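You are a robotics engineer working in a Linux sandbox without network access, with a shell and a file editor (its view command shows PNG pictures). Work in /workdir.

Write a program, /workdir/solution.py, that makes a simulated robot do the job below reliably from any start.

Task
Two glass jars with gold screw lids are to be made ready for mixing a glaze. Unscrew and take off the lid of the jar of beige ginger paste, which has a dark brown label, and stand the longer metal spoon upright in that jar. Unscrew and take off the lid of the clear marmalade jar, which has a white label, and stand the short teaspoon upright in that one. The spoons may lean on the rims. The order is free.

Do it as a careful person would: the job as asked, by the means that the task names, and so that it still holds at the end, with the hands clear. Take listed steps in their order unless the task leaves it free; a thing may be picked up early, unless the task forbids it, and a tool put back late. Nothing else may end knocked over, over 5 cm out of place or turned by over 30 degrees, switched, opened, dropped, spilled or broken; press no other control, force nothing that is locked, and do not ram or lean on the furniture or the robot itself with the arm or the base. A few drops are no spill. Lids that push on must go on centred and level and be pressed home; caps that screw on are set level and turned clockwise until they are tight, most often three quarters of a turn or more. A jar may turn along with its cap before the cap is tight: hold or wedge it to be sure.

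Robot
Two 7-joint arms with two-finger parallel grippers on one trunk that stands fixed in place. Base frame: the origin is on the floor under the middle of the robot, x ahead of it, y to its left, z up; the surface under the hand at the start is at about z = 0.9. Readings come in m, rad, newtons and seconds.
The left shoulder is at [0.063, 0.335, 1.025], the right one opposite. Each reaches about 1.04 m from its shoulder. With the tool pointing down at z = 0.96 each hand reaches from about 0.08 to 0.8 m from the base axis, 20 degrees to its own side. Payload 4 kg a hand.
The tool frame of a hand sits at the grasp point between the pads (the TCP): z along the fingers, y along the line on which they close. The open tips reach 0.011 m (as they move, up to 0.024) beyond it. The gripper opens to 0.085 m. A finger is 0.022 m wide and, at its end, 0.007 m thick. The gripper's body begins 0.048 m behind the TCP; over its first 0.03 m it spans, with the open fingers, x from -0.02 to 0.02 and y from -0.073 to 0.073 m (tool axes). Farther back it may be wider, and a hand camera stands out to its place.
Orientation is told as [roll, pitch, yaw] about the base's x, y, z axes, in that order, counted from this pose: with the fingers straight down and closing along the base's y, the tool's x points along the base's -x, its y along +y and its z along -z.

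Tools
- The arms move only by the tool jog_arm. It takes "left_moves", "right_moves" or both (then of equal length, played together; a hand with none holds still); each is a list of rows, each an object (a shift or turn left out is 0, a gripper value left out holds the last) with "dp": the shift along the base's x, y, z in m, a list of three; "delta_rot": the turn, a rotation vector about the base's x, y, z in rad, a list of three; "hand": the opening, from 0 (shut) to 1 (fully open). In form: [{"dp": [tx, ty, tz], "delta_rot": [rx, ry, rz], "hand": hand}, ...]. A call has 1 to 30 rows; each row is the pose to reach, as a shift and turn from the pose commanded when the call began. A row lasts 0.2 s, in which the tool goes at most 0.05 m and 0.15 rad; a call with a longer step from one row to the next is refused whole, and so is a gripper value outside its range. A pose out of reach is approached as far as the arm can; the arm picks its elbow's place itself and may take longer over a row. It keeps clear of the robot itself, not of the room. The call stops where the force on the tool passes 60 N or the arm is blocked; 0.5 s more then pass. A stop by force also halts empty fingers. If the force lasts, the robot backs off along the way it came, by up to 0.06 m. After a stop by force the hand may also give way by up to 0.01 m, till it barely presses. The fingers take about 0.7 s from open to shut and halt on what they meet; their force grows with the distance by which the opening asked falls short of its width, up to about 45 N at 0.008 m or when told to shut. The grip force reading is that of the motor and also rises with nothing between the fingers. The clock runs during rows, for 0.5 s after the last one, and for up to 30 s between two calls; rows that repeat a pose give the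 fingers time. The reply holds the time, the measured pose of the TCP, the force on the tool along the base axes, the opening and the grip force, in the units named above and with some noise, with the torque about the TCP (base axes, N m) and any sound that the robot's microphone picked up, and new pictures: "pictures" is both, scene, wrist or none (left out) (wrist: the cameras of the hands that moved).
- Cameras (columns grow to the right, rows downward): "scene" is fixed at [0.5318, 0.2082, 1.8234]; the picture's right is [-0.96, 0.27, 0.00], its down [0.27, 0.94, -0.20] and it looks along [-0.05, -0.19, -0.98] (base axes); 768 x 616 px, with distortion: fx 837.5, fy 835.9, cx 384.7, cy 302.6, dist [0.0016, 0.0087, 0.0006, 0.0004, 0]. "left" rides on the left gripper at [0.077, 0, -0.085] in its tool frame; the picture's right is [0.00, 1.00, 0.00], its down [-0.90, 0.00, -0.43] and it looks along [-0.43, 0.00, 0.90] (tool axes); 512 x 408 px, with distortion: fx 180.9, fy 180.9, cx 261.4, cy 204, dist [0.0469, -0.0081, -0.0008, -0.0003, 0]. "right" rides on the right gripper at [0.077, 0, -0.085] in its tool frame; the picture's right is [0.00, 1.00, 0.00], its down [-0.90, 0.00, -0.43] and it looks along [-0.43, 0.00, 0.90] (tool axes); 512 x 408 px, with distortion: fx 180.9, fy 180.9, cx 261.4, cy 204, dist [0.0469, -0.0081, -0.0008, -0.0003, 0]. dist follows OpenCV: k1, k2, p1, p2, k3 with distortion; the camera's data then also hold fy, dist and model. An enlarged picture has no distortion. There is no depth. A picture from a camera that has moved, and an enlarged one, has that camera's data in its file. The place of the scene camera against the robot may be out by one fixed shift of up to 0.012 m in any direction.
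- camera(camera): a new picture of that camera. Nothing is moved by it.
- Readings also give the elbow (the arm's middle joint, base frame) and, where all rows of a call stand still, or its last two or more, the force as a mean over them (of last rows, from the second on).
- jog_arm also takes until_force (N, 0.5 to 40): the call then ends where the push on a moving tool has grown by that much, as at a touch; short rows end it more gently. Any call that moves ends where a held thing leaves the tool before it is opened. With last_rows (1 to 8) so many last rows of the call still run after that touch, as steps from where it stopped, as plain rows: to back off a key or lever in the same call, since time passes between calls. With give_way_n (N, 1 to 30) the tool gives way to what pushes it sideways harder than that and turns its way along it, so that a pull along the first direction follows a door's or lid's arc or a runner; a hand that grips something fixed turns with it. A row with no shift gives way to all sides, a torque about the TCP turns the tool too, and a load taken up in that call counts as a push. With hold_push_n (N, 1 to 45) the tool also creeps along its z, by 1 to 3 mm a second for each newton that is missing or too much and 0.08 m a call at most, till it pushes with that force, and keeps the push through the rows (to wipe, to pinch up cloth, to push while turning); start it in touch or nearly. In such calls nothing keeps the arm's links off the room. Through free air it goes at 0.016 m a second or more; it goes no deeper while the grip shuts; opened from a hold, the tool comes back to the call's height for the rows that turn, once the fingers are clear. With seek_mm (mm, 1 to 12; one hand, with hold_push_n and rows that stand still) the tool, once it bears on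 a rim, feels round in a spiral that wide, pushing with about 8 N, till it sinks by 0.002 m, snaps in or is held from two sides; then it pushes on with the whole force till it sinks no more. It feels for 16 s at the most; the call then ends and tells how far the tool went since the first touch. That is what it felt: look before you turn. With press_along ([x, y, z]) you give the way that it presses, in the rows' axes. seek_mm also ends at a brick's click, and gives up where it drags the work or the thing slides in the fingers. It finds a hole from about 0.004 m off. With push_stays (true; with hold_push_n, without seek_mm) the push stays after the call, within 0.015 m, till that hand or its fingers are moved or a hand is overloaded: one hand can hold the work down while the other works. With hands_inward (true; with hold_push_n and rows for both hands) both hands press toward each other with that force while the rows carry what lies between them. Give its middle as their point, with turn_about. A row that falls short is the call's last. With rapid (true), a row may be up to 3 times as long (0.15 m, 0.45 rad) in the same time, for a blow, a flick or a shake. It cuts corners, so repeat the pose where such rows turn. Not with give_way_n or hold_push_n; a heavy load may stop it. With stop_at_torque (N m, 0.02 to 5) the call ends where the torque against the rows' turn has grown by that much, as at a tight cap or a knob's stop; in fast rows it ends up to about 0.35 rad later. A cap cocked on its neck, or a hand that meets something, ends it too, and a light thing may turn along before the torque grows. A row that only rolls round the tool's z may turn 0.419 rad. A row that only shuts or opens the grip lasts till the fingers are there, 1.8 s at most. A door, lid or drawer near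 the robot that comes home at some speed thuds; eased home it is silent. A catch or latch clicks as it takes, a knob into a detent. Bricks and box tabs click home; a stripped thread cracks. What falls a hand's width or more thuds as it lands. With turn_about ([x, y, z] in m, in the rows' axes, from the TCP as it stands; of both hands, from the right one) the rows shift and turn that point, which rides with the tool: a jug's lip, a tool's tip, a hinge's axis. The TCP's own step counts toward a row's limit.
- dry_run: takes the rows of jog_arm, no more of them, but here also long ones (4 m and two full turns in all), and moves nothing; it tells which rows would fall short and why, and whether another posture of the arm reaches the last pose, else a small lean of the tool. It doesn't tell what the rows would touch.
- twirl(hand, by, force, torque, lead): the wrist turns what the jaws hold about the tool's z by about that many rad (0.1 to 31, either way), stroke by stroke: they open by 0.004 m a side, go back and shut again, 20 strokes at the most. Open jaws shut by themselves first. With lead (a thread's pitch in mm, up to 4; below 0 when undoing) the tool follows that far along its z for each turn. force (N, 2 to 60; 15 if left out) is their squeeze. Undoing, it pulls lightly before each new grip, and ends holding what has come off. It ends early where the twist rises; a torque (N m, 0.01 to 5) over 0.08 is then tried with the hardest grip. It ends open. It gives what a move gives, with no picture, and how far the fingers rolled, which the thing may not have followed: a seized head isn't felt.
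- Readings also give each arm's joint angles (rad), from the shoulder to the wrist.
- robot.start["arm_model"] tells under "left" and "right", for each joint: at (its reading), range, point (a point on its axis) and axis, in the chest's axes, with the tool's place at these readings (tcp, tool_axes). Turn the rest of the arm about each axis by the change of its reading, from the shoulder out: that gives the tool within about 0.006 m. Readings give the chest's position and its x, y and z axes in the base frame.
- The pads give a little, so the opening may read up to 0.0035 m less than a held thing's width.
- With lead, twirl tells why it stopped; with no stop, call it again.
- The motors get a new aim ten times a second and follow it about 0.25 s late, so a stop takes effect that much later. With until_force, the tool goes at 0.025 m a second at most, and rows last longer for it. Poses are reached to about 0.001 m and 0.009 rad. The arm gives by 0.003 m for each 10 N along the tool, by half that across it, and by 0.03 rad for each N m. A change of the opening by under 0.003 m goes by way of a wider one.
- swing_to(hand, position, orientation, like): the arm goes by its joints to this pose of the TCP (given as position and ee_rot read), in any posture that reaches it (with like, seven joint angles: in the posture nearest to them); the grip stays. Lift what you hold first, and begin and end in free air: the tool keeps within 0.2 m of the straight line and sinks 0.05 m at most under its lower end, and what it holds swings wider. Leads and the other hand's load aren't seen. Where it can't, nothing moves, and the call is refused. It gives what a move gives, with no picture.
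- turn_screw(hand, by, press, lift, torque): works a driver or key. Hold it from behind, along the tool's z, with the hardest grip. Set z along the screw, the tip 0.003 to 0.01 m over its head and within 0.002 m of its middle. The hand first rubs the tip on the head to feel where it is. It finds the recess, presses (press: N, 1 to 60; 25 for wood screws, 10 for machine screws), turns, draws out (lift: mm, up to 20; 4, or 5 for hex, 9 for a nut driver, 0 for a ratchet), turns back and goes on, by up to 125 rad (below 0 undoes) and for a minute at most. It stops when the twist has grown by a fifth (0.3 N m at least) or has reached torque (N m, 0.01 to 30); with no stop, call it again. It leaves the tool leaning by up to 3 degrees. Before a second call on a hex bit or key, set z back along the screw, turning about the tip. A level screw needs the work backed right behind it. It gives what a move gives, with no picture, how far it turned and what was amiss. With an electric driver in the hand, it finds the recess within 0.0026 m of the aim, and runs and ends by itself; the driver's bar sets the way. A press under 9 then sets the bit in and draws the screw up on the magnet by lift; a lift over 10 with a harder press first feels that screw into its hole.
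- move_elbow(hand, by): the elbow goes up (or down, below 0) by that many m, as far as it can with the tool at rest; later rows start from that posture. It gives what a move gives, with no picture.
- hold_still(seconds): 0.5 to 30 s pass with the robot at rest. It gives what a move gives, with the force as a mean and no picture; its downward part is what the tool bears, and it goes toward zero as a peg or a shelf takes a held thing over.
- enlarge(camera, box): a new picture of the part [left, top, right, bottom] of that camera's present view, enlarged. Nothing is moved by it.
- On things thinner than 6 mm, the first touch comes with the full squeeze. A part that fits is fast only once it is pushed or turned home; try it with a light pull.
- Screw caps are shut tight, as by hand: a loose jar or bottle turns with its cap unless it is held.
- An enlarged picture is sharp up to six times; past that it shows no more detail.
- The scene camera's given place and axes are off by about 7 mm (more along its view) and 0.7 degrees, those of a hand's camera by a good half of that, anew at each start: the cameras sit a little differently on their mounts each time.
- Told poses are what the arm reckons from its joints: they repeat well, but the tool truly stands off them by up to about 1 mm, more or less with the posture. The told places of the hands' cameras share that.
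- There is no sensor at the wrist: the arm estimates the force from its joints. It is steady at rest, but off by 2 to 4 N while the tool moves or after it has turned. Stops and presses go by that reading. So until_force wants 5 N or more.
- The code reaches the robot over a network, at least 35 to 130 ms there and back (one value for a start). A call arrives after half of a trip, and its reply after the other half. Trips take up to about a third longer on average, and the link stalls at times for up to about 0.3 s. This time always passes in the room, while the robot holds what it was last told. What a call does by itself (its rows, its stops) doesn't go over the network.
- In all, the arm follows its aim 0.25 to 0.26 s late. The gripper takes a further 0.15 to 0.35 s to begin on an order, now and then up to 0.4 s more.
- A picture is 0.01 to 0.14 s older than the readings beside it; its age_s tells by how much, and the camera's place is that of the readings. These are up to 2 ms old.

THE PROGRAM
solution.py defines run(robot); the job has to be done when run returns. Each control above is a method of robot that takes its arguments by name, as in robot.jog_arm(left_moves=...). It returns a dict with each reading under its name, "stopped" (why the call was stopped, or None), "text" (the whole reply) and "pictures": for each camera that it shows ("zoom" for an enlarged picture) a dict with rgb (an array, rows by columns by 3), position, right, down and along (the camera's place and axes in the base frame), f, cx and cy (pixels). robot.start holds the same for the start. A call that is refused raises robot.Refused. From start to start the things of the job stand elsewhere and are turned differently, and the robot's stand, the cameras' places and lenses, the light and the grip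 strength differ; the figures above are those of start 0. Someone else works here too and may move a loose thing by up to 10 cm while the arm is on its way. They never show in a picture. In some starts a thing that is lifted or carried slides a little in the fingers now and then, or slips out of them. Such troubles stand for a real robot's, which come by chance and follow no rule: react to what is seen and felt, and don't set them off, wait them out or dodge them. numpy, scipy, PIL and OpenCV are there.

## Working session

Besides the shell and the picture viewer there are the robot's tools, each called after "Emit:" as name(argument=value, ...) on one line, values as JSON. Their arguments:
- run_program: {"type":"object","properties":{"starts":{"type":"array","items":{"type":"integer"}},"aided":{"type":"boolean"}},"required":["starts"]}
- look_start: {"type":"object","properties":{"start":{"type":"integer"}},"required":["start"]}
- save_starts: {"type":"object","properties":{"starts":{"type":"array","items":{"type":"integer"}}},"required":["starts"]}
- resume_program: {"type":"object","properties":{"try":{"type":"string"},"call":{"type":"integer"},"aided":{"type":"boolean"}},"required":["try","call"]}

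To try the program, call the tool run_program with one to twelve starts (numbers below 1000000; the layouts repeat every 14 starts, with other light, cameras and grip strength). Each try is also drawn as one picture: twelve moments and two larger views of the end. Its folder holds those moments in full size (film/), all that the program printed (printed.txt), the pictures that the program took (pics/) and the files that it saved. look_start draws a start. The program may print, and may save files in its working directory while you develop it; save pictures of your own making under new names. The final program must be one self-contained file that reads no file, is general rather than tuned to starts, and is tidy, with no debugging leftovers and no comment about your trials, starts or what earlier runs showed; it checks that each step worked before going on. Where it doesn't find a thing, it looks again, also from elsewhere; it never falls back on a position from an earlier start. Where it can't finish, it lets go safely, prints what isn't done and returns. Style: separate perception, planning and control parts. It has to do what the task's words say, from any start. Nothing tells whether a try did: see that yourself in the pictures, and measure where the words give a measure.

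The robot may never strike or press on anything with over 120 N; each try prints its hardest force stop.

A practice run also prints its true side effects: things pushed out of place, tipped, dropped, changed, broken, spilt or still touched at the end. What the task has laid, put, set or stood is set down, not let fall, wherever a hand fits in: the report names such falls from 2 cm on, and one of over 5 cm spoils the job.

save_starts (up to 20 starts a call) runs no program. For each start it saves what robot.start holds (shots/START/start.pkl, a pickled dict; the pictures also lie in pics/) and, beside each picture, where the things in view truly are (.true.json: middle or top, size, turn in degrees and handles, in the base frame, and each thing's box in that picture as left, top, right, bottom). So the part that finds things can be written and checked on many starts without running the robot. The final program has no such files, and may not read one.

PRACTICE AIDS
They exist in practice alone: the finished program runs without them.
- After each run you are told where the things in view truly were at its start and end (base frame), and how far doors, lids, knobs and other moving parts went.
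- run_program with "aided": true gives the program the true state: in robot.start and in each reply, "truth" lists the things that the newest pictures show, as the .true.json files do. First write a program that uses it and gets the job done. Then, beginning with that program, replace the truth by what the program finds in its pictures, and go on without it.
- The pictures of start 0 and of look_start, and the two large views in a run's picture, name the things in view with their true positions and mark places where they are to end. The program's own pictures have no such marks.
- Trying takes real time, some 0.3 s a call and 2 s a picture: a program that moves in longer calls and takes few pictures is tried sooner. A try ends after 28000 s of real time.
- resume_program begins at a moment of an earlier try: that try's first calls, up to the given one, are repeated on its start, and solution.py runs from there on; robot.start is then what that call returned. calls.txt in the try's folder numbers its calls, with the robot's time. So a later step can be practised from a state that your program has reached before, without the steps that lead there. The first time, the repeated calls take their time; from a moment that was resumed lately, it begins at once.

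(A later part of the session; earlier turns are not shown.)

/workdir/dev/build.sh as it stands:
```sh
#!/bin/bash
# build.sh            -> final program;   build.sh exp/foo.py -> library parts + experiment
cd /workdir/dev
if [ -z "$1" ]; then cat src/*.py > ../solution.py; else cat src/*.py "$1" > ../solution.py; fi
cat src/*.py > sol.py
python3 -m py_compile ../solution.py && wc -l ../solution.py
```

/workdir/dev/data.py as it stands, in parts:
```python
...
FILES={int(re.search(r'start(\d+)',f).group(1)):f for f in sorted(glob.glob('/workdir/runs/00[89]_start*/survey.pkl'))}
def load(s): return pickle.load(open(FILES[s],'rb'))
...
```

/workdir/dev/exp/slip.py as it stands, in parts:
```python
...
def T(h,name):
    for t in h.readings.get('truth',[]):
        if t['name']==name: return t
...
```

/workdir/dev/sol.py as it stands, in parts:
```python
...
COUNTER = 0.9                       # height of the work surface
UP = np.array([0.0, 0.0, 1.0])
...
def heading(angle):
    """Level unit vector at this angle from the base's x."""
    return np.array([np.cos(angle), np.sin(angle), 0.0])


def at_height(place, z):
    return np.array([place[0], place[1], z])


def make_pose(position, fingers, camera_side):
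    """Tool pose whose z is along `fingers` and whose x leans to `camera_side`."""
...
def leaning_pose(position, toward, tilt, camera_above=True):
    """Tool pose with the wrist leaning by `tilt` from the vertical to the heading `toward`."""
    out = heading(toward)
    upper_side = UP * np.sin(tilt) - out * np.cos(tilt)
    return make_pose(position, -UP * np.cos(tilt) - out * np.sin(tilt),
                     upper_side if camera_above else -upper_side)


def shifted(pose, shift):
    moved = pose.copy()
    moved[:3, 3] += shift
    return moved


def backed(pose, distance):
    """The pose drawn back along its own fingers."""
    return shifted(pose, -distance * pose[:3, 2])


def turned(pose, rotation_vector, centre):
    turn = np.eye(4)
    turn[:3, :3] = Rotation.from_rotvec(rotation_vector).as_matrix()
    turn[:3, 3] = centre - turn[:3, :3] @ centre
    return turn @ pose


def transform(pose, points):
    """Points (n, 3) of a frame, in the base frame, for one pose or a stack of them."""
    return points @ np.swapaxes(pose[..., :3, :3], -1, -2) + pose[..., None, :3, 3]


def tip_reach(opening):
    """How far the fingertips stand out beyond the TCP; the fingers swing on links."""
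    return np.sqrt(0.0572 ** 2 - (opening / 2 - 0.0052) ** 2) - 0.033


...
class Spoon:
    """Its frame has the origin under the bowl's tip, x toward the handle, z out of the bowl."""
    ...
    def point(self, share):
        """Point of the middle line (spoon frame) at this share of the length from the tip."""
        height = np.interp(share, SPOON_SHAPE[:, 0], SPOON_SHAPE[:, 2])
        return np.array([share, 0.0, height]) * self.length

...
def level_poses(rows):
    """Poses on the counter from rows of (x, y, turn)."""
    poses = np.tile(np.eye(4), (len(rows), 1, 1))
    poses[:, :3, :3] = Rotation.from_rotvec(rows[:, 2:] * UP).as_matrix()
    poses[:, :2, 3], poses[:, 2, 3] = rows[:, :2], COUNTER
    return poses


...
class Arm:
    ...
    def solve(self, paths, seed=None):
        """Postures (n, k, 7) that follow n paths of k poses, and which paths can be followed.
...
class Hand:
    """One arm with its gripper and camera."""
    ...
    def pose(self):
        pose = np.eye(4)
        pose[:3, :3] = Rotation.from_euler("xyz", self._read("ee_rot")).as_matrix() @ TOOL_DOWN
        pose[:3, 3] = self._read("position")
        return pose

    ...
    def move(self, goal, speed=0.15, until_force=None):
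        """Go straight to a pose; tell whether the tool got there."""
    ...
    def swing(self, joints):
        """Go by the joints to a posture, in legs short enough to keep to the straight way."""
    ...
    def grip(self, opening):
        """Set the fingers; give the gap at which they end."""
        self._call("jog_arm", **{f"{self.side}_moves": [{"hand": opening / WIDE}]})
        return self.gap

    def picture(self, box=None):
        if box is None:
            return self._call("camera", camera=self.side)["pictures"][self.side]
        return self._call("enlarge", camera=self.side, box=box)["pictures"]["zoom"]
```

```bash
cd /workdir; cat dev/src/10_perception.py dev/src/11_stereo.py
```

```text
# ======================================================================================
# Perception
# ======================================================================================

class View:
    """A picture without distortion, with the place that it was taken from.

    `balls` (centres, radii) cover the robot; what lies behind them counts as not seen."""

    def __init__(self, picture, origin, balls=None):
        self.origin = origin
        self.axes = np.array([picture["right"], picture["down"], picture["along"]])
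        self.focal = picture["f"]
        self.lens = np.array([[self.focal, 0, picture["cx"]],
                              [0, picture.get("fy", self.focal), picture["cy"]], [0, 0, 1]])
        self.rgb = np.ascontiguousarray(picture["rgb"])
        filled = np.ones(self.rgb.shape[:2], np.uint8)
        if "dist" in picture:
            self.rgb, filled = (cv2.undistort(image, self.lens, np.array(picture["dist"]))
                                for image in (self.rgb, filled))
        self.sight = np.full(filled.shape, np.inf, np.float32)      # depth up to the robot
        if balls is not None:
            self._hide(*balls)
        self.sight[~ndimage.binary_erosion(filled, iterations=4)] = 0
        self._edges = {}

    def _hide(self, centres, radii):
        rows, columns = np.mgrid[1:self.sight.shape[0]:3, 1:self.sight.shape[1]:3]
        rays = self.rays(columns, rows)
        lengths = np.linalg.norm(rays, axis=-1)
        centres = centres - self.origin
        along = rays @ centres.T / lengths[..., None]
        hit = ((centres ** 2).sum(1) - along ** 2 < radii ** 2) & (along > radii)
        depth = np.where(hit, along, np.inf).min(-1) / lengths
        self.sight = cv2.resize(depth.astype(np.float32), self.sight.shape[::-1],
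                                interpolation=cv2.INTER_NEAREST)

    def rays(self, columns, rows):
        """Directions through pixels, one unit of depth long."""
        pixels = np.stack([columns, rows, np.ones_like(rows)], -1)
        return pixels @ (np.linalg.inv(self.lens).T @ self.axes)

    def project(self, points):
        """Pixels (column + i row) and depths of points."""
        scaled = (points - self.origin) @ (self.lens @ self.axes).T
        depth = np.maximum(scaled[..., 2], 1e-3)
        return (scaled[..., 0] + 1j * scaled[..., 1]) / depth, depth

    def sees(self, pixels, depth):
        return (depth > 0.02) & (depth < sample(self.sight, pixels, cv2.INTER_NEAREST))

    def edges(self, blur):
        """The picture's edge field, spread over about `blur` pixels."""
        level = int(np.clip(np.round(2 * np.log2(blur)), 0, 8))
        if None not in self._edges:
            self._edges[None] = edge_field(self.rgb, self.sight > 0.3)
        if level not in self._edges:
            self._edges[level] = spread(self._edges[None], 2 ** (level / 2))
        return self._edges[level]


def sample(image, pixels, interpolation=cv2.INTER_LINEAR):
    """Values of an image at pixels (column + i row); zero outside it."""
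    flat = pixels.reshape(len(pixels), -1).astype(np.complex64)
    values = cv2.remap(image, flat.real.copy(), flat.imag.copy(), interpolation)
    return values.reshape(pixels.shape + image.shape[2:])


def edge_field(rgb, seen):
    """Thin edges, each as a vector at twice the edge's angle; faint ones are shorter."""
    smooth = cv2.GaussianBlur(rgb.astype(np.float32), (0, 0), 0.8)
    slopes = cv2.Sobel(smooth, -1, 1, 0) + 1j * cv2.Sobel(smooth, -1, 0, 1)
    slope = np.take_along_axis(slopes, np.abs(slopes).argmax(2)[..., None], 2)[..., 0]
    grain = np.median(np.abs(slope[seen])) + 2.0
    thin = cv2.Canny(slope.real.astype(np.int16), slope.imag.astype(np.int16),
                     1.5 * grain, 2.5 * grain, L2gradient=True) > 0
    field = -slope ** 2 / (np.abs(slope) ** 2 + (2.5 * grain) ** 2) * thin
    return np.dstack([field.real, field.imag]).astype(np.float32)


def spread(field, blur):
    """Widen the edges of a field; a full edge keeps about the length 1."""
    wide = cv2.GaussianBlur(field, (0, 0), blur) * np.float32(2.5 * blur)
    return wide / np.maximum(1, np.linalg.norm(wide, axis=2, keepdims=True) ** 0.7)


def agreement(edges, directions):
    """1 where an edge runs along the direction (complex), -1 where it runs across."""
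    doubled = directions ** 2 / (np.abs(directions) ** 2 + 1e-12)
    return edges[..., 0] * doubled.real + edges[..., 1] * doubled.imag


def match(views, outlines, tolerance):
    """How well each outline (n, segments, 2 ends, 3) lies on edges: about 0 to 1."""
    total, count = np.zeros(len(outlines)), np.zeros(len(outlines))
    for view in views:
        ends, depths = view.project(outlines)
        pixels = ends.mean(-1)
        seen = view.sees(pixels, depths[..., 0])
        edges = sample(view.edges(tolerance * view.focal / np.median(depths[0])), pixels)
        total += (agreement(edges, ends[..., 1] - ends[..., 0]) * seen).sum(1)
        count += seen.sum(1)
    return total / np.maximum(count, max(0.5 * outlines.shape[1], 0.8 * count.max()))


def fit(views, outline_at, guess, spans, tolerance):
    """Search round a guess, coarse to fine, for the outline that lies best on the edges.

    `outline_at` turns rows of parameters into outlines. Gives the parameters and their match."""
    steps = np.linspace(-1, 1, 7 if len(guess) <= 3 else 5)
    grid = np.array(list(itertools.product(steps, repeat=len(guess))))
    best, spans = np.array(guess, float), np.array(spans, float)
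    for shrink in 0.55 ** np.arange(7):
        trials = best + grid * spans * shrink
        best = trials[match(views, outline_at(trials), tolerance * shrink).argmax()]
    return best, float(match(views, outline_at(best[None]), 0.0008)[0])


def segments(*lines, step=0.004):
    """Short segments (n, 2, 3) that run along polylines."""
    pieces = []
    for line in lines:
        run = np.append(0, np.cumsum(np.linalg.norm(np.diff(line, axis=0), axis=1)))
        marks = np.linspace(0, run[-1], max(int(run[-1] / step), 1) + 1)
        points = np.column_stack([np.interp(marks, run, values) for values in np.transpose(line)])
        pieces.append(np.stack([points[:-1], points[1:]], 1))
    return np.concatenate(pieces)


def ring(radius, z):
    angles = np.linspace(0, 2 * np.pi, 49)
    return np.column_stack([radius * np.cos(angles), radius * np.sin(angles), np.full(49, z)])


def find_mount_error(pictures, tool, gap):
    """True less told place of a hand's camera (tool frame), from where it sees its own pads.

    The pictures share the opening; the last one was taken at the pose `tool`."""
    steady = np.percentile([picture["rgb"] for picture in pictures], 70, axis=0).astype(np.uint8)
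    view = View({**pictures[-1], "rgb": steady}, pictures[-1]["position"])
    brightness = np.log(cv2.GaussianBlur(steady.astype(np.float32).sum(2), (0, 0), 0.6) + 30)
    brightness = cv2.undistort(brightness, view.lens, np.array(pictures[-1]["dist"]))
    x, y, tip = PAD_HALF_WIDTH, gap / 2, tip_reach(gap)
    pad = segments([(x, y + 0.0013, tip - 0.034), (x, y + 0.0013, tip - 0.003)],
                   [(x, y + 0.006, tip - 0.002), (x, y + 0.002, tip - 0.002)],
                   [(x - 0.003, y, tip), (0.003 - x, y, tip)],
                   [(-x, y, tip - 0.004), (-x, y, tip - 0.034)], step=0.001)
    pads = np.concatenate([pad, pad[:, ::-1] * [1, -1, 1]])

    def contrast(errors, reach):
        points = (pads - errors[:, None, None]).reshape(len(errors), -1, 3)
        ends = view.project(transform(tool, points))[0].reshape(len(errors), -1, 2)
        outward = 1j * reach * np.exp(1j * np.angle(ends[..., 1] - ends[..., 0]))
        middles = ends.mean(-1)
        rise = sample(brightness, middles + outward) - sample(brightness, middles - outward)
        return rise.mean(1)

    grid = np.array(list(itertools.product(np.linspace(-1, 1, 15), repeat=3)))
    error = np.zeros(3)
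    for span, reach in ((0.011, 2.0), (0.003, 1.0), (0.001, 0.7)):
        trials = error + span * grid
        error = trials[contrast(trials, reach).argmax()]
    return error


def edge_points(view, others):
    """The edges of one view in space: each at the depth where the other views look most alike."""
    def gray(of):
        return cv2.GaussianBlur(cv2.cvtColor(of.rgb, cv2.COLOR_RGB2GRAY).astype(np.float32), (0, 0), 0.6)

    def window_mean(image):
        return cv2.blur(image, (5, 5))[rows, columns]

    outlines = cv2.Canny(cv2.GaussianBlur(view.rgb, (0, 0), 0.7), 25, 50, L2gradient=True) > 0
    rows, columns = np.nonzero(outlines & np.isinf(view.sight))
    rays, own = view.rays(columns, rows), gray(view)
    own_mean = window_mean(own)
    own_variance = window_mean(own * own) - own_mean ** 2
    nearness = np.linspace(1 / 1.1, 1 / 0.16, 110)
    total, count = np.zeros((2, len(nearness), len(rows)), np.float32)
    for other in others:
        image, projection = gray(other), other.lens @ other.axes
        for index, near in enumerate(nearness):
            plane = projection @ view.axes.T @ np.linalg.inv(view.lens)
            plane[:, 2] += projection @ (view.origin - other.origin) * near
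            warped = cv2.warpPerspective(image, plane, own.shape[::-1],
                                         flags=cv2.INTER_LINEAR | cv2.WARP_INVERSE_MAP)
            mean = window_mean(warped)
            likeness = (window_mean(own * warped) - own_mean * mean) / np.sqrt(
                (own_variance + 4) * (window_mean(warped * warped) - mean ** 2 + 4))
            pixels, depth = other.project(view.origin + rays / near)
            seen = other.sees(pixels[None], depth + 1)[0]
            total[index] += np.maximum(likeness, 0) * seen
            count[index] += seen
    scores = total / np.maximum(count, 0.7 * len(others))
    best, each = scores[1:-1].argmax(0) + 1, np.arange(len(rows))
    before, peak, after = (scores[best + step, each] for step in (-1, 0, 1))
    rival = np.where(np.abs(np.arange(len(nearness))[:, None] - best) > 4, scores, 0).max(0)
    between = np.clip(0.5 * (before - after) / np.minimum(before - 2 * peak + after, -1e-6), -1, 1)
    near = nearness[best] + between * (nearness[1] - nearness[0])
    return (view.origin + rays / near[:, None])[(peak > 0.6) & (peak - rival > 0.08)]


def point_cloud(views):
    """Edge points on which at least three of the views agree; the views face the same way."""
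    clouds = []
    for view in views:
        nearest = sorted(views, key=lambda other: np.linalg.norm(other.origin - view.origin))
        clouds.append(edge_points(view, nearest[1:5]))
    trees = [cKDTree(cloud) for cloud in clouds]
    return np.vstack([cloud[sum(tree.query(cloud)[0] < 0.004 for tree in trees) >= 3]
                      for cloud in clouds])


def without_specks(cloud):
    """The points in front of the robot that have many neighbours."""
    cloud = cloud[cloud[:, 0] > 0.2]
    return cloud[cKDTree(cloud).query(cloud, k=[15])[0][:, 0] < 0.012]


def counter_border(cloud):
    """Lines (outward normal, offset) that bound the counter."""
    level = cloud[np.abs(cloud[:, 2] - COUNTER) < 0.008, :2]
    if len(level) < 100:
        raise Setback("the counter is not to be seen")
    return ConvexHull(level).equations


def inside(border, places):
    """How far places lie within the counter's border."""
    return -(places[..., :2] @ border[:, :2].T + border[:, 2]).max(-1)
```

```bash
cd /workdir; cat dev/src/12_search.py dev/src/14_scene.py dev/src/20_arm.py dev/src/30_hand.py dev/exp/collect.py dev/data.py
```

```text
CELL = 0.002
PLAN_X, PLAN_Y = np.meshgrid(np.arange(0.2, 1.0, CELL), np.arange(-0.55, 0.55, CELL), indexing="ij")


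def seen_from_above(view, z):
    """The view laid onto the level plane at height z, and where that plane is seen well."""
    pixels, depth = view.project(np.dstack([PLAN_X, PLAN_Y, np.full_like(PLAN_X, z)]))
    seen = view.sees(pixels, depth) & (depth < 3.5 * (view.origin[2] - z))
    return sample(view.rgb, pixels), cv2.erode(seen.astype(np.uint8), np.ones((5, 5))) > 0


def plan_edges(views, z):
    """Edges on the level plane at height z; those of other heights blur away between views."""
    total, count = 0.0, 0.0
    for view in views:
        rgb, seen = seen_from_above(view, z)
        if seen.any():
            total = total + spread(edge_field(rgb, seen), 1.0) * seen[..., None]
            count = count + seen
    return (total / np.maximum(count, 3)[..., None]).astype(np.float32)


def scan(layers, outline):
    """Match of an outline with its origin at each cell of the plan; `layers` maps z to edges."""
    heights = np.array(list(layers))
    middles, runs = outline.mean(1), outline[:, 1] - outline[:, 0]
    margin = int(np.abs(middles[:, :2]).max() / CELL) + 2
    total = np.zeros(np.add(PLAN_X.shape, 2 * margin), np.float32)
    for middle, run in zip(middles, runs):
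        edges = layers[heights[np.abs(heights - middle[2]).argmin()]]
        row, column = margin - np.rint(middle[:2] / CELL).astype(int)
        total[row:row + PLAN_X.shape[0], column:column + PLAN_X.shape[1]] += agreement(
            edges, np.complex64(run[1] + 1j * run[0]))
    return total[margin:-margin, margin:-margin] / len(outline)


def peaks(scores, count, apart):
    """Cells of the best local maxima."""
    rows, columns = np.nonzero(scores == ndimage.maximum_filter(scores, int(apart / CELL)))
    order = np.argsort(-scores[rows, columns])[:count]
    return list(zip(rows[order], columns[order]))


def level_poses(rows):
    """Poses on the counter from rows of (x, y, turn)."""
    poses = np.tile(np.eye(4), (len(rows), 1, 1))
    poses[:, :3, :3] = Rotation.from_rotvec(rows[:, 2:] * UP).as_matrix()
    poses[:, :2, 3], poses[:, 2, 3] = rows[:, :2], COUNTER
    return poses


def placed(poses, outline):
    return transform(poses, outline.reshape(-1, 3)).reshape(len(poses), *outline.shape)


def yellowness(views, points):
    """Of each point, over the views that see it: near 0 for steel and glass, over 0.5 for gold."""
    values = []
    for view in views:
        pixels, depth = view.project(points[None])
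        red, green, blue = sample(view.rgb, pixels)[0].astype(float).T
        value = (np.minimum(red, green) - blue) / (np.maximum(red, green) + 10)
        values.append(np.ma.array(value, mask=~view.sees(pixels, depth)[0]))
    return np.ma.median(np.ma.array(values), axis=0).filled(0.0)


def fit_jar(views, jar, place, closed, reach=0.012):
    """The jar's place near a guess, and how well it matches."""
    outline = jar.outline(closed)
    if len(views) == 1:
        toward = views[0].origin - place
        spread_angle = np.arccos(min(jar.radius / np.hypot(*toward[:2]), 1))
        sides = [jar.radius * heading(np.arctan2(toward[1], toward[0]) + sign * spread_angle)
                 for sign in (-1, 1)]
        if np.hypot(*toward[:2]) > 0.5 * toward[2]:
            outline = np.vstack([outline, segments(
                *[(side + 0.015 * UP, side + (jar.shoulder - 0.005) * UP) for side in sides], step=0.006)])
    best, score = fit(views, lambda rows: placed(level_poses(np.pad(rows, ((0, 0), (0, 1)))), outline),
                      place[:2], [reach, reach], reach / 3)
    return at_height(best, COUNTER), score


def jar_candidates(views, jar, closed):
    """Places where the lid's or the mouth's rim seems to be, with their match, best first."""
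    outline = jar.outline(closed) + COUNTER * UP
    z = outline[0, 0, 2]
    scores = scan({z: plan_edges(views, z)}, outline)
    if not closed:
        scores[np.hypot(PLAN_X - jar.place[0], PLAN_Y - jar.place[1]) > 0.13] = -1
    return [(np.array([PLAN_X[cell], PLAN_Y[cell], COUNTER]), scores[cell])
            for cell in peaks(scores, 4, 0.04)]


def jar_colours(views, jar, place):
    """Yellowness of the jar's top, of the air round the top, and of its body."""
    def median(radius, z):
        return float(np.median(yellowness(views, place + ring(radius, z))))
    return (median(0.7 * jar.lid_radius, jar.lid_top), median(jar.lid_radius + 0.012, jar.lid_top),
            median(0.3 * jar.radius, 0.6 * jar.shoulder))


def spoon_candidates(views, border, spoon):
    """Poses at which this spoon may lie on the counter, likeliest first."""
    on_counter = inside(border, np.dstack([PLAN_X, PLAN_Y])) > 0.018
    layers = {z: plan_edges(views, z) * on_counter[..., None] for z in COUNTER + np.array([0.003, 0.009, 0.015])}
    turns = level_poses(np.array([(0, 0, turn) for turn in np.radians(np.arange(0, 360, 4))]))
    middle = np.array([spoon.length / 2, 0, 0])
    scores = np.array([scan(layers, outline)
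                       for outline in placed(turns, spoon.outline(spoon.length / 22) - middle)])
    poses = []
    for row, column in peaks(scores.max(0), 5, 0.04):
        turn = turns[scores[:, row, column].argmax()]
        poses.append(shifted(turn, [PLAN_X[row, column], PLAN_Y[row, column], 0] - turn[:3, :3] @ middle))
    return poses


def fit_spoon(views, spoon, pose, normal, reach, swing):
    """The spoon's pose near a guess, and how well it matches.

    It may be shifted within the plane that has this normal, and turned about the normal."""
    middle = transform(pose, spoon.point(0.5)[None])[0]
    across = np.cross(normal, pose[:3, 0])
    across /= np.linalg.norm(across)
    along = np.cross(across, normal)

    def poses(rows):
        moves = np.tile(np.eye(4), (len(rows), 1, 1))
        moves[:, :3, :3] = Rotation.from_rotvec(rows[:, 2:] * normal).as_matrix()
        moves[:, :3, 3] = middle - moves[:, :3, :3] @ middle + rows[:, :1] * along + rows[:, 1:2] * across
        return moves @ pose

    outline = spoon.outline()
    best, score = fit(views, lambda rows: placed(poses(rows), outline), [0, 0, 0],
                      [reach, reach, swing], reach / 3)
    return poses(best[None])[0], score


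class Scene:
    """The counter with what stands on it and hangs over it; tells how much room there is."""

    VOXEL = 0.005
    CORNER = np.array([0.15, -0.7, COUNTER])
    SHAPE = (190, 280, 84)

    def __init__(self, cloud, border, jars):
        self.border, self.jars = border, jars
        hangs = cloud[:, 2] > COUNTER + (self.SHAPE[2] - 1) * self.VOXEL
        self.cupboard = self._lower_front_edge(cloud[hangs])
        loose = np.where(inside(border, cloud) > 0.015, 0.008, 0.025)
        clutter = cloud[~hangs & (cloud[:, 2] > COUNTER + loose)]
        for x, y, radius, top in self.posts():
            halo = 0.005 if top > COUNTER + 0.03 else 0.02
            clutter = clutter[(np.hypot(clutter[:, 0] - x, clutter[:, 1] - y) > radius + halo)
                              | (clutter[:, 2] > top + 0.03 + radius)]
        solid = np.arange(self.SHAPE[2]) <= self._heights(clutter)[..., None]
        self.distance = (ndimage.distance_transform_edt(~solid) * self.VOXEL).astype(np.float32)

    @staticmethod
    def _lower_front_edge(hanging):
        """(x, z) beyond and above which all is taken, with room for handles and fittings."""
        if len(hanging) < 100:
            return np.array([np.inf, np.inf])
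        front = np.percentile(hanging[:, 0], 1)
        underside = np.percentile(hanging[hanging[:, 0] < front + 0.15, 2], 2)
        return np.array([front - 0.035, underside - 0.01])

    def _heights(self, points):
        """Top voxel of each column, -1 for none; groups of only a few points are left out."""
        cells = np.rint((points - self.CORNER) / self.VOXEL).astype(int)
        x, y, z = cells[((cells >= 0) & (cells < self.SHAPE)).all(1)].T
        heights = np.full(self.SHAPE[:2], -1)
        np.maximum.at(heights, (x, y), z)
        groups, count = ndimage.label(ndimage.binary_dilation(heights >= 0), np.ones((3, 3)))
        heights[np.bincount(groups[x, y], minlength=count + 1)[groups] < 120] = -1
        return ndimage.grey_closing(heights, 3)

    def posts(self, ignore=()):
        """The things of the job as upright cylinders (x, y, radius, top)."""
        posts = []
        for jar in self.jars:
            spoon = jar.spoon
            if jar.place is not None and jar.name not in ignore:
                posts.append((*jar.place[:2], jar.radius, jar.top))
            if jar.lid_place is not None:
                posts.append((*jar.lid_place[:2], jar.lid_radius, COUNTER + 0.015))
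            if spoon.name in ignore:
                continue
            if spoon.standing and jar.place is not None:
                posts.append((*jar.place[:2], 0.3 * spoon.length, COUNTER + spoon.length + 0.005))
            elif spoon.pose is not None:
                balls = spoon.balls()
                posts += [(*centre[:2], radius, COUNTER + 0.018)
                          for centre, radius in zip(transform(spoon.pose, balls[:, :3]), balls[:, 3])]
        return posts

    def room(self, centres, radii, ignore=()):
        """Least distance from each set of balls (..., m) to all but the things named."""
        x, y, z = np.moveaxis(centres, -1, 0)
        cells = np.moveaxis((centres - self.CORNER) / self.VOXEL, -1, 0)
        room = ndimage.map_coordinates(self.distance, cells, order=1, mode="nearest")
        room = np.minimum(room, corner_distance(self.cupboard[0] - x, self.cupboard[1] - z))
        if "counter" not in ignore:
            room = np.minimum(room, z - COUNTER)
        for post_x, post_y, radius, top in self.posts(ignore):
            near = z < top + 0.12
            room[near] = np.minimum(room[near], corner_distance(
                np.hypot(x[near] - post_x, y[near] - post_y) - radius, z[near] - top))
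        return (room - radii).min(-1)

    def floor_room(self, places, ignore=()):
        """Radius of the free patch of counter round each place."""
        centres = places[..., None, :] * [1, 1, 0] + COUNTER * UP
        return np.minimum(self.room(centres, 0.0, (*ignore, "counter")), inside(self.border, places))


def corner_distance(first, second):
    """Signed distance to a solid from the signed distances to its two faces."""
    return np.hypot(np.maximum(first, 0), np.maximum(second, 0)) + np.minimum(np.maximum(first, second), 0)
# ======================================================================================
# Planning
# ======================================================================================

class Arm:
    """Kinematics of one arm, for many postures at once."""

    ELBOW_UP = np.array([0.0, 0.5, 0.0, 1.5, 0.0, 1.1, 0.0])
    LIMIT_MARGIN = 0.12

    def __init__(self, start, side):
        model = start["arm_model"][side]
        chest = np.eye(4)
        chest[:3] = np.column_stack([*start["chest axes"], start["chest position"]])
        self.zero = np.array(model["at"])
        self.low, self.high = np.array(model["range"]).T
        self.points = transform(chest, np.array(model["point"]))
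        self.axes = np.array(model["axis"]) @ chest[:3, :3].T
        self.axes /= np.linalg.norm(self.axes, axis=1, keepdims=True)
        x, _, z = np.array(model["tool_axes"])
        self.tool = chest @ make_pose(model["tcp"], z, x)
        self.shoulder = self.points[1]

    def forward(self, joints):
        """Tool poses, and a point on and the direction of each joint's axis."""
        frame = np.tile(np.eye(4), (len(joints), 1, 1))
        points, axes = [], []
        for point, axis, angle in zip(self.points, self.axes, (joints - self.zero).T):
            points.append(frame[:, :3, :3] @ point + frame[:, :3, 3])
            axes.append(frame[:, :3, :3] @ axis)
            skew = np.cross(np.eye(3), axis)
            step = np.tile(np.eye(4), (len(joints), 1, 1))
            step[:, :3, :3] += (np.sin(angle)[:, None, None] * skew
                                + (1 - np.cos(angle))[:, None, None] * (skew @ skew))
            step[:, :3, 3] = point - step[:, :3, :3] @ point
            frame = frame @ step
        return frame @ self.tool, np.stack(points, 1), np.stack(axes, 1)

    def _converge(self, poses, joints, rounds, elbow_pull):
        for done in range(rounds):
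            tool, points, axes = self.forward(joints)
            turn = Rotation.from_matrix(poses[:, :3, :3] @ np.swapaxes(tool[:, :3, :3], 1, 2))
            error = np.hstack([poses[:, :3, 3] - tool[:, :3, 3], 0.3 * turn.as_rotvec()])
            jacobian = np.concatenate([np.cross(axes, tool[:, None, :3, 3] - points), 0.3 * axes], 2)
            inverse = jacobian @ np.linalg.inv(np.swapaxes(jacobian, 1, 2) @ jacobian + 4e-4 * np.eye(6))
            pull = np.zeros_like(joints)
            pull[:, 2] = -elbow_pull * joints[:, 2] * (done < rounds - 6)
            miss = error - np.einsum("nji,nj->ni", jacobian, pull)
            step = pull + np.einsum("nji,ni->nj", inverse, miss)
            joints = joints + step / np.maximum(1, np.abs(step).max(1, keepdims=True) / 0.35)
            joints[:, :6] = np.clip(joints[:, :6], self.low[:6], self.high[:6])
        return joints, np.linalg.norm(error, axis=1) < 0.002

    def solve(self, paths, seed=None):
        """Postures (n, k, 7) that follow n paths of k poses, and which paths can be followed.

        Without a seed posture, each path is begun with the elbow up."""
        joints = np.tile(self.ELBOW_UP if seed is None else seed, (len(paths), 1))
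        joints, able = self._converge(paths[:, 0], joints, 30, 0.3 if seed is None else 0.0)
        if seed is None:
            joints[:, 6] = (joints[:, 6] + np.pi) % (2 * np.pi) - np.pi
        postures = [joints]
        for index in range(1, paths.shape[1]):
            joints, reached = self._converge(paths[:, index], joints, 10, 0.0)
            able &= reached
            postures.append(joints)
        postures = np.stack(postures, 1)
        return postures, able & (self.slack(postures) > self.LIMIT_MARGIN)

    def slack(self, postures):
        """Least distance from a joint limit or a stretched elbow along each path."""
        room = np.minimum(postures - self.low, self.high - postures)
        room[..., 3] = np.minimum(room[..., 3], postures[..., 3] - 0.25)
        return room.min((-1, -2))

    def balls(self, joints, tool_balls):
        """Centres (n, m, 3) and radii (m) of balls that cover the arm and what is on its tool."""
        tool, points, axes = self.forward(joints)
        shoulder, elbow, wrist = points[:, 1], points[:, 3], points[:, 5]
        links = [shoulder + (elbow - shoulder) * share for share in (0.4, 0.6, 0.8)]
        links += [elbow + (wrist - elbow) * share for share in (0.0, 0.2, 0.4, 0.6, 0.8)]
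        links += [wrist + axes[:, 5] * side for side in (-0.03, 0.03)]
        radii = [0.06] * 3 + [0.08, 0.065, 0.055, 0.055, 0.06] + [0.05] * 2
        return (np.concatenate([transform(tool, tool_balls[:, :3]), np.stack(links, 1)], 1),
                np.concatenate([tool_balls[:, 3], radii]))


# ======================================================================================
# Control
# ======================================================================================

class Hand:
    """One arm with its gripper and camera."""

    def __init__(self, robot, side, readings):
        self.robot, self.side, self.readings = robot, side, readings
        self.arm = Arm(robot.start, side)
        self.aim = self.pose                # the commanded pose, from which rows are counted
        self.mount_error = np.zeros(3)      # true less told place of the camera, tool frame

    @property
    def pose(self):
        pose = np.eye(4)
        pose[:3, :3] = Rotation.from_euler("xyz", self._read("ee_rot")).as_matrix() @ TOOL_DOWN
        pose[:3, 3] = self._read("position")
        return pose

    @property
    def joints(self):
        return self._read("joint angles")

    @property
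    def gap(self):
        return float(self._read("finger_gap"))

    @property
    def force(self):
        return self._read("ft_force")

    def _read(self, name):
        return np.array(self.readings[f"{self.side}_{name}"])

    def _call(self, control, **arguments):
        try:
            reply = getattr(self.robot, control)(**arguments)
        except self.robot.Refused as refusal:
            raise Setback(f"{control} was refused: {refusal}") from None
        self.readings.update(reply)
        return reply

    def _arrived(self, goal, reply):
        """Note the new commanded pose; tell whether the call ran to its goal."""
        miss = np.linalg.inv(goal) @ self.pose
        arrived = (not reply["stopped"] and np.linalg.norm(miss[:3, 3]) < 0.012
                   and Rotation.from_matrix(miss[:3, :3]).magnitude() < 0.08)
        self.aim = goal if arrived else self.pose
        return arrived

    def move(self, goal, speed=0.15, until_force=None):
        """Go straight to a pose; tell whether the tool got there."""
        shift = goal[:3, 3] - self.aim[:3, 3]
        turn = Rotation.from_matrix(goal[:3, :3] @ self.aim[:3, :3].T).as_rotvec()
        count = int(np.ceil(max(np.linalg.norm(shift) / (0.2 * speed), np.linalg.norm(turn) / 0.12, 1)))
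        if count > 30:
            halfway = shifted(turned(self.aim, turn / 2, self.aim[:3, 3]), shift / 2)
            return self.move(halfway, speed, until_force) and self.move(goal, speed, until_force)
        rows = [{"dp": list(shift * share), "delta_rot": list(turn * share)}
                for share in np.arange(1, count + 1) / count]
        guard = {} if until_force is None else {"until_force": until_force}
        return self._arrived(goal, self._call("jog_arm", **{f"{self.side}_moves": rows}, **guard))

    def swing(self, joints):
        """Go by the joints to a posture, in legs short enough to keep to the straight way."""
        start = self.joints
        legs = int(np.ceil(max(np.abs(joints - start)[:6].max() / 0.8, 1)))
        for posture in np.linspace(start, joints, legs + 1)[1:]:
            goal = self.arm.forward(posture[None])[0][0]
            angles = Rotation.from_matrix(goal[:3, :3] @ TOOL_DOWN).as_euler("xyz")
            reply = self._call("swing_to", hand=self.side, position=list(goal[:3, 3]),
                               orientation=list(angles), like=list(posture))
            if not self._arrived(goal, reply):
                return False
        return True

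    def grip(self, opening):
        """Set the fingers; give the gap at which they end."""
        self._call("jog_arm", **{f"{self.side}_moves": [{"hand": opening / WIDE}]})
        return self.gap

    def picture(self, box=None):
        if box is None:
            return self._call("camera", camera=self.side)["pictures"][self.side]
        return self._call("enlarge", camera=self.side, box=box)["pictures"]["zoom"]



import pickle
NEAR=[(0.35,0.32,1.22),(0.41,0.27,1.21),(0.36,0.21,1.2),(0.44,0.18,1.22),(0.48,0.12,1.2),(0.41,0.1,1.22),(0.36,0.05,1.2),(0.45,0.03,1.21)]
FAR=[(0.45,0.06,1.33),(0.46,0.10,1.39),(0.45,0.15,1.31),(0.46,0.21,1.37),(0.45,0.26,1.30)]
def box(h,pic,p,size):
    d=np.array(p)-pic['position']; z=d@pic['along']; u=pic['f']*(d@pic['right'])/z+pic['cx']; v=pic['f']*(d@pic['down'])/z+pic['cy']
    r=max(pic['f']*size/z/2,36)
    b=[u-r*1.25,v-r,u+r*1.25,v+r]
    if b[0]<0 or b[1]<0 or b[2]>511 or b[3]>300: return None
    return [int(x) for x in b]
def run(robot):
    rd=dict(robot.start); H={s:Hand(robot,s,rd) for s in SIDES}; out=[]; truth={t['name']:t for t in rd['truth']}
    sg={'left':1,'right':-1}
    def go(h,pose):
        q,ok=h.arm.solve(pose[None,None]); r=ok[0] and h.swing(q[0,0]) and h.move(pose)
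        if not r: print('go failed',h.side,pose[:3,3],rd['stopped'])
    def shot(h,tag,b=None):
        p=h.picture(b); out.append(dict(side=h.side,tag=tag,pic=p,pose=h.pose,gap=h.gap,q={s:H[s].joints for s in SIDES}))
        truth.update({t['name']:t for t in rd.get('truth',[])}); return p
    for h in H.values(): h.move(shifted(h.aim,UP*(1.24-h.aim[2,3])))
    for s in ('right','left'):
        go(H[s],leaning_pose(np.array([.35,sg[s]*.35,1.24]),np.pi,0.35))
    for s,h in H.items():
        for i,(x,y,z) in enumerate(NEAR):
            if not h.move(leaning_pose(np.array([x,sg[s]*y,z]),np.pi,0.35)): print('near fail',s,i,rd['stopped'])
            p=shot(h,'near')
            if (s,i) in (('left',3),('left',6),('right',7)):
                for n,size in (('spoon',.24),('teaspoon',.22),('gold jar lid',.16),('lid',.16)):
                    if n in truth and (s=='left')==('spoon' in n):
                        b=box(h,p,truth[n]['centre'],size)
                        if b: shot(h,n,b)
        for i,(x,y,z) in enumerate(FAR):
            P=leaning_pose(np.array([x,sg[s]*y,z]),np.pi,1.3)
            if i==0: go(h,P)
            elif not h.move(P): print('far fail',s,i,rd['stopped'])
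            shot(h,'far')
        q,ok=h.arm.solve(h.aim[None,None]); print(s,'drift',np.abs(q[0,0]-h.joints).max().round(2))
        go(h,leaning_pose(np.array([.35,sg[s]*.35,1.24]),np.pi,0.35))
    st={k:v for k,v in robot.start.items()}
    pickle.dump(dict(shots=out,truth=truth,start=st),open('survey.pkl','wb')); print('t',rd['time'])
import sys,pickle,glob,time,re; sys.path.insert(0,'/workdir/dev')
import numpy as np, cv2
np.set_printoptions(precision=3,suppress=True,linewidth=170)
FILES={int(re.search(r'start(\d+)',f).group(1)):f for f in sorted(glob.glob('/workdir/runs/00[89]_start*/survey.pkl'))}
def load(s): return pickle.load(open(FILES[s],'rb'))
def show(ims,cols=3,f='/workdir/dev/v.png'):
    h=max(i.shape[0] for i in ims); w=max(i.shape[1] for i in ims)
    ims=[np.dstack([i]*3) if i.ndim==2 else i for i in ims]
    ims=[np.pad(np.clip(i,0,255).astype('u1'),((0,h-i.shape[0]),(0,w-i.shape[1]),(0,0))) for i in ims]
    ims+=[np.zeros_like(ims[0])]*(-len(ims)%cols)
    cv2.imwrite(f,np.vstack([np.hstack(ims[i:i+cols]) for i in range(0,len(ims),cols)])[...,::-1])
def views(D,s,tags=('near','far')):
    import sol
    E=pickle.load(open('/workdir/dev/mount.pkl','rb')); A={k:sol.Arm(D['start'],k) for k in sol.SIDES}; out=[]
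    for x in D['shots']:
        if x['tag'] in tags:
            b=[A[k].balls(x['q'][k][None],sol.hand_balls(.085) if k!=x['side'] else sol.finger_balls(.085)) for k in sol.SIDES]
            v=sol.View(x['pic'],x['pic']['position']+x['pose'][:3,:3]@E[s,x['side']],(np.vstack([c[0] for c,r in b]),np.concatenate([r for c,r in b])))
            v.tag=x['tag']; v.side=x['side']; out.append(v)
    return out
```

```bash
cd /workdir; cat dev/t_find.py; cat dev/exp/slip.py | head -80; ls runs; python3 - <<'E'
import sys; sys.path.insert(0,'dev')
from data import *
for s in sorted(FILES):
    D=load(s); T=D['truth']
    o=np.array(T[[k for k in T if 'batter' in k or 'tub' in k][0]].get('centre',[0,0,0])) if any('batter' in k or 'tub' in k for k in T) else None
    print(s,s%14,' '.join(f"{n[:6]}({T[n]['centre'][0]:.3f},{T[n]['centre'][1]:.3f}" + (f",{T[n].get('yaw_deg',T[n].get('turn',0))}" if 'spoon' in n else '')+')' for n in ('ginger paste jar','orange marmalade jar','spoon','teaspoon') if n in T))
print(T['spoon'])
E
```

```text
from data import *
from sol import *
for s in [int(a) for a in sys.argv[1:]] or FILES:
    D=load(s); V=views(D,s); cloud=without_specks(np.vstack(pickle.load(open(f'cloud{s}.pkl','rb')))); border=counter_border(cloud)
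    line=f'{s}:'; jars=jars_of_the_job()
    for jar,tn in zip(jars,('lid','gold jar lid')):
        tr=np.array(D['truth'][tn]['centre'])
        for p,sc in jar_candidates(V,jar,True)[:2]:
            d=np.linalg.norm((p-tr)[:2]); line+=f" {'*' if d<.01 else ''}{sc:.2f}[%.2f %.2f %.2f]"%jar_colours(V,jar,p)
            if d<.01: p,sc=fit_jar(V,jar,p,True,.004); line+=f"({np.linalg.norm((p-tr)[:2])*1000:.1f})"; jar.place=p
        line+=' |'
    for jar,tn in zip(jars,('teaspoon','spoon')):
        sp=jar.spoon; tr=D['truth'][tn]; C=spoon_candidates([v for v in V if v.tag=='near'],border,sp)
        for i,P in enumerate(C):
            d=np.linalg.norm((P@[sp.length/2,0,0,1])[:2]-tr['centre'][:2]); dy=(np.degrees(np.arctan2(P[1,0],P[0,0]))-tr['yaw'])%360-180
            if d<.04:
                line+=f' #{i}({d*1000:.0f},{dy:.0f})'
                Z=views(D,s,(tn,))[:1]
                if Z:
                    P,sc=fit_spoon(Z,sp,P,UP,.018,.15); d=np.linalg.norm((P@[sp.length/2,0,0,1])[:2]-tr['centre'][:2]); dy=(np.degrees(np.arctan2(P[1,0],P[0,0]))-tr['yaw'])%360-180
                    oth=[j.spoon for j in jars if j is not jar][0]
                    line+=f'->{sc:.2f}({d*1000:.1f},{dy:.1f}) x{fit_spoon(Z,oth,P,UP,.018,.15)[1]:.2f}'
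                sp.pose=P; break
        line+=' |'
    print(line,flush=True)
    pickle.dump((cloud,border,jars),open(f'found{s}.pkl','wb'))
import pickle
def T(h,name):
    for t in h.readings.get('truth',[]):
        if t['name']==name: return t
def go(h,pose):
    q,ok=h.arm.solve(pose[None,None])
    return ok[0] and h.swing(q[0,0]) and h.move(pose)
def rel(h,name,tag):
    t=T(h,name); c=np.array(t['centre']); P=h.pose
    print(' ',tag,round(h.readings['time']),'rel',(P[:3,:3].T@(c-P[:3,3])*1000).round(0),'yaw',t['yaw'],'tilt',t['tilt'],'z',c[2],'gap',h.gap,(h.readings['stopped'] or '')[:60],[l for l in h.readings['text'].split('\n') if 'sound' in l or 'mic' in l])
def run(robot):
    rd=dict(robot.start); L,R=Hand(robot,'left',rd),Hand(robot,'right',rd)
    T0={t['name']:t for t in rd['truth']}
    R.move(shifted(R.aim,UP*(1.24-R.aim[2,3]))); go(R,leaning_pose(np.array([.38,-.35,1.24]),np.pi,0.3))
    L.move(shifted(L.aim,UP*(1.24-L.aim[2,3]))); go(L,leaning_pose(np.array([.38,.2,1.2]),np.pi,0.3)); L.picture()
    for name,length,s_grip in(('teaspoon',0.14,0.11),('spoon',0.189,0.139)):
        t=T0[name]
        for tries in range(2):
            c=np.array(t['centre']); s=heading(np.radians(t['yaw']))
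            g=c+s*(length/2-s_grip); g[2]=COUNTER+tip_reach(0.008)+0.0005
            for side in(-s,s):
                P=make_pose(g,-UP,side); q,ok=L.arm.solve(np.array([[backed(P,0.1),P]]))
                if ok[0]: break
            if not ok[0]: print(name,'unreachable'); break
            L.swing(q[0,0]); L.move(backed(P,0.1)); L.grip(0.03); L.picture()
            t2=T(L,name) or t
            if np.linalg.norm(np.array(t2['centre'])-c)>0.005: print(name,'MOVED at hover',c,t2['centre'],t['yaw'],t2['yaw']); t=t2; continue
            L.move(backed(P,0.01)); 
            t2=T(L,name) or t
            if np.linalg.norm(np.array(t2['centre'])-c)>0.005: print(name,'MOVED at descent',c,t2['centre'],t['yaw'],t2['yaw']); t=t2; L.move(backed(P,0.1)); continue
            L.move(P,speed=0.02); L.grip(0); print(name,'z',L.pose[2,3],L.force); rel(L,name,'grip')
            ok=L.move(shifted(P,UP*0.03),speed=0.05); rel(L,name,'lift')
            H=shifted(P,UP*0.2)
            for tag,G in(('up',H),('side',shifted(H,[-0.05,0.1,0])),('roll',turned(shifted(H,[-0.05,0.1,0]),np.cross(UP,s)*0.5,H[:3,3])),('back',H),('down',shifted(P,UP*0.003))):
                if not ok: break
                ok=L.move(G); rel(L,name,tag)
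            L.grip(0.03); L.move(backed(P,0.25)); L.picture(); print('  end',T(L,name)); break
    go(L,leaning_pose(np.array([.38,.35,1.24]),np.pi,0.3))
    name='orange marmalade jar'; c=np.array(T0[name]['centre']); P=leaning_pose(at_height(c,1.01),np.pi,0.0)
    go(R,backed(P,0.15)); R.picture(); t2=T(R,name); 
    if np.linalg.norm(np.array(t2['centre'])-c)>0.005: print(name,'MOVED',c,t2['centre']); c=np.array(t2['centre']); P=leaning_pose(at_height(c,1.01),np.pi,0.0); R.move(backed(P,0.15))
    R.move(P); R.grip(0); rel(R,name,'grip')
    for tag,G in(('lift',shifted(P,UP*0.008)),('side',shifted(P,[0,0.04,0.008])),('back',shifted(P,UP*0.008)),('up',shifted(P,UP*0.03)),('down',P)):
        ok=R.move(G,speed=0.05); rel(R,name,tag)
        if not ok: break
    R.grip(WIDE); R.move(backed(P,0.15))
002_start0
003_start0
004_start0
005_start1
006_start0
007_start0
007_start1
007_start11
007_start2
007_start4
007_start5
007_start6
007_start9
008_start1
008_start10
009_start11
009_start12
009_start13
009_start14
009_start16
009_start17
009_start18
009_start5
009_start6
009_start7
009_start8
009_start9
1 1 ginger(0.744,-0.103) orange(0.422,-0.082) spoon(0.550,0.153,0) teaspo(0.568,0.024,0)
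5 5 ginger(0.542,-0.012) orange(0.400,-0.106) spoon(0.587,0.201,0) teaspo(0.454,0.204,0)
6 6 ginger(0.673,0.009) orange(0.346,-0.189) spoon(0.498,0.280,0) teaspo(0.353,-0.002,0)
7 7 ginger(0.658,-0.061) orange(0.459,-0.174) spoon(0.717,0.102,0) teaspo(0.539,0.220,0)
8 8 ginger(0.661,-0.023) orange(0.381,-0.188) spoon(0.560,0.195,0) teaspo(0.681,0.144,0)
9 9 ginger(0.624,-0.104) orange(0.419,-0.099) spoon(0.412,0.002,0) teaspo(0.329,0.137,0)
10 10 ginger(0.809,0.107) orange(0.421,-0.122) spoon(0.665,0.225,0) teaspo(0.583,-0.048,0)
11 11 ginger(0.627,0.020) orange(0.478,-0.148) spoon(0.555,0.286,0) teaspo(0.429,0.218,0)
12 12 ginger(0.653,0.048) orange(0.535,-0.020) spoon(0.431,0.231,0) teaspo(0.321,-0.031,0)
13 13 ginger(0.669,-0.018) orange(0.396,-0.213) spoon(0.507,0.151,0) teaspo(0.450,0.007,0)
14 0 ginger(0.586,-0.057) orange(0.376,-0.042) spoon(0.495,0.267,0) teaspo(0.437,0.046,0)
16 2 ginger(0.744,-0.153) orange(0.433,-0.218) spoon(0.406,0.197,0) teaspo(0.536,-0.071,0)
17 3 ginger(0.694,-0.103) orange(0.329,-0.215) spoon(0.712,0.122,0) teaspo(0.563,-0.004,0)
18 4 ginger(0.644,-0.153) orange(0.393,-0.177) spoon(0.486,0.121,0) teaspo(0.443,-0.071,0)
{'name': 'spoon', 'centre': [0.486, 0.121, 0.909], 'size': [0.189, 0.039, 0.018], 'yaw': 98.0, 'tilt': 0, 'foot_top_z': [0.9, 0.918], 'handles': [[0.49, 0.095, 0.908]]}
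```

View /workdir/start0/pics/000_scene.png

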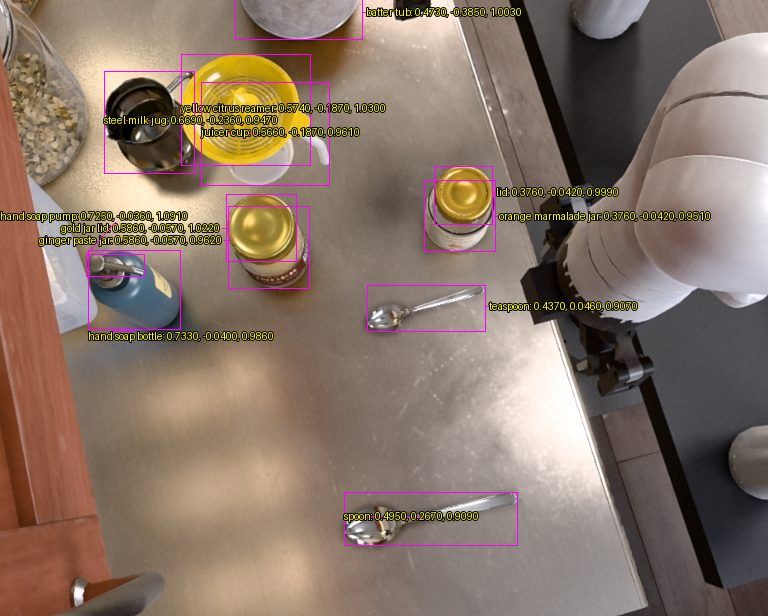

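```bash
cd /workdir; cat > dev/exp/handover.py <<'E'
import pickle
def T(h,name):
    for t in h.readings.get('truth',[]):
        if t['name']==name: return t
def go(h,pose):
    q,ok=h.arm.solve(pose[None,None])
    r=ok[0] and h.swing(q[0,0]) and h.move(pose)
    if not r: print('go failed',h.side,ok,h.readings['stopped'])
    return r
def rel(h,sp,name,tag,S_in_tool):
    t=T(h,name)
    if t is None: print(' ',tag,'no truth'); return
    c=np.array(t['centre']); P=h.pose; S=P@S_in_tool; e=(S@[sp.length/2,0,0.0475*sp.length,1])[:3]
    print(' ',tag,round(h.readings['time']),'err(spoon frame)',(S[:3,:3].T@(c-e)*1000).round(0),'yaw',t['yaw'],round(np.degrees(np.arctan2(-S[1,0],-S[0,0]))),'tilt',t['tilt'],round(np.degrees(np.arccos(S[2,2]))),'gap',h.gap,'F',h.force,(h.readings['stopped'] or '')[:60])
def run(robot):
    rd=dict(robot.start); L,R=Hand(robot,'left',rd),Hand(robot,'right',rd); shots=[]
    T0={t['name']:t for t in rd['truth']}
    def shot(h,tag,S):
        p=h.picture(); shots.append(dict(side=h.side,tag=tag,pic=p,pose=h.pose,gaps={x.side:x.gap for x in (L,R)},q={x.side:x.joints for x in (L,R)},S=S,truth=rd.get('truth')))
    R.move(shifted(R.aim,UP*(1.24-R.aim[2,3]))); go(R,leaning_pose(np.array([.35,-.35,1.24]),np.pi,0.35))
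    L.move(shifted(L.aim,UP*(1.24-L.aim[2,3]))); go(L,leaning_pose(np.array([.38,.2,1.2]),np.pi,0.3)); L.picture()
    T0.update({t['name']:t for t in rd['truth']})
    for name,sp in(('teaspoon',Spoon('t',0.14)),('spoon',Spoon('s',0.189))):
        t=T0[name]
        for tries in range(3):
            c=np.array(t['centre']); yaw=np.radians(t['yaw'])+np.pi
            S=level_poses(np.array([[*(c-heading(yaw)*sp.length/2)[:2],yaw]]))[0]
            g=at_height(transform(S,sp.point(0.47)[None])[0],COUNTER+tip_reach(0.007)+0.0015)
            for side in(-S[:3,0],S[:3,0]):
                P=make_pose(g,-UP,side); q,ok=L.arm.solve(np.array([[backed(P,0.1),P]]))
                if ok[0]: break
            print(name,'camera on bowl side',side@S[:3,0]<0)
            L.swing(q[0,0]); L.move(backed(P,0.1)); L.grip(0.03); moved=False
            for d in (0.1,0.05,0.02):
                L.move(backed(P,d)); shot(L,name+f' hover{d}',S)
                t2=T(L,name) or t
                if np.linalg.norm(np.array(t2['centre'])-c)>0.005: print(name,'MOVED',d,c,t2['centre'],t['yaw'],t2['yaw']); t=t2; moved=True; L.move(backed(P,0.1)); break
            if not moved: break
        L.move(P,speed=0.03); shot(L,name+' down',S); L.grip(0); G=np.linalg.inv(P)@S; rel(L,sp,name,'grip',G)
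        L.move(shifted(P,UP*0.03),speed=0.05); shot(L,name+' lift',L.pose@G); rel(L,sp,name,'lift',G)
        L.move(shifted(P,UP*0.2)); rel(L,sp,name,'up',G)
        H=level_poses(np.array([[0,0,-np.pi/2]]))[0]; H=turned(H,H[:3,1]*-0.5,H[:3,3]); H[:3,3]=0; H[:3,3]=np.array([.5,.17,1.1])-H[:3,:3]@sp.point(0.47)
        if not go(L,H@np.linalg.inv(G)): return
        shot(L,name+' offer',L.pose@G); rel(L,sp,name,'offer',G)
        cross=transform(H,sp.point(1-0.016/sp.length)[None])[0]; sl=np.radians(45)
        for sgn,flip in itertools.product((1,-1),(1,-1)):
            z=-H[:3,0]*np.cos(sl)+sgn*H[:3,1]*np.sin(sl)
            Q=make_pose(cross-0.008*z,z,flip*np.cross(H[:3,2],z)); q,ok=R.arm.solve(np.array([[backed(Q,0.07),Q]]))
            if ok[0] and z[0]>0: break
        print('  taker',ok,sgn,flip,'camera toward handle',Q[:3,0]@H[:3,0]>0)
        R.grip(0.05); go(R,shifted(backed(Q,0.1),UP*0.1)); R.move(backed(Q,0.07)); shot(R,name+' pre',L.pose@G); R.move(Q,speed=0.05); shot(R,name+' at',L.pose@G); rel(L,sp,name,'at',G)
        R.grip(0); K=np.linalg.inv(Q)@H; rel(R,sp,name,'pinch',K); print('  LF',L.force)
        L.grip(0.04); rel(R,sp,name,'let go',K); L.move(backed(L.aim,0.08)); shot(L,name+' watch',R.pose@K); rel(R,sp,name,'backed',K)
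        go(L,leaning_pose(np.array([.4,.4,1.2]),2.2,0.6))
        A=turned(Q,H[:3,1]*-(np.pi/2-0.5),cross); R.move(A); shot(L,name+' hang',R.pose@K); shot(R,name+' hang',R.pose@K); rel(R,sp,name,'hang',K)
        B=shifted(A,[-0.03,-0.02,0.08]); R.move(B); R.picture(); rel(R,sp,name,'carry',K); R.move(A); R.picture(); rel(R,sp,name,'carry',K)
        tip=(A@K)[2,3]; r=R.move(shifted(A,UP*(COUNTER+0.01-tip))) and R.move(shifted(A,UP*(COUNTER-0.01-tip)),until_force=10); print('  tip z',(R.pose@K)[2,3],R.force); R.picture(); rel(R,sp,name,'touch',K)
        R.move(shifted(R.aim,UP*0.003)); R.grip(0.03); R.move(shifted(R.aim,UP*0.15)); R.picture(); print('  end',T(R,name))
        go(R,leaning_pose(np.array([.35,-.35,1.24]),np.pi,0.35))
    pickle.dump(dict(shots=shots,start=dict(robot.start)),open('ho.pkl','wb'))
E
dev/build.sh exp/handover.py
```

```text
862 ../solution.py
```

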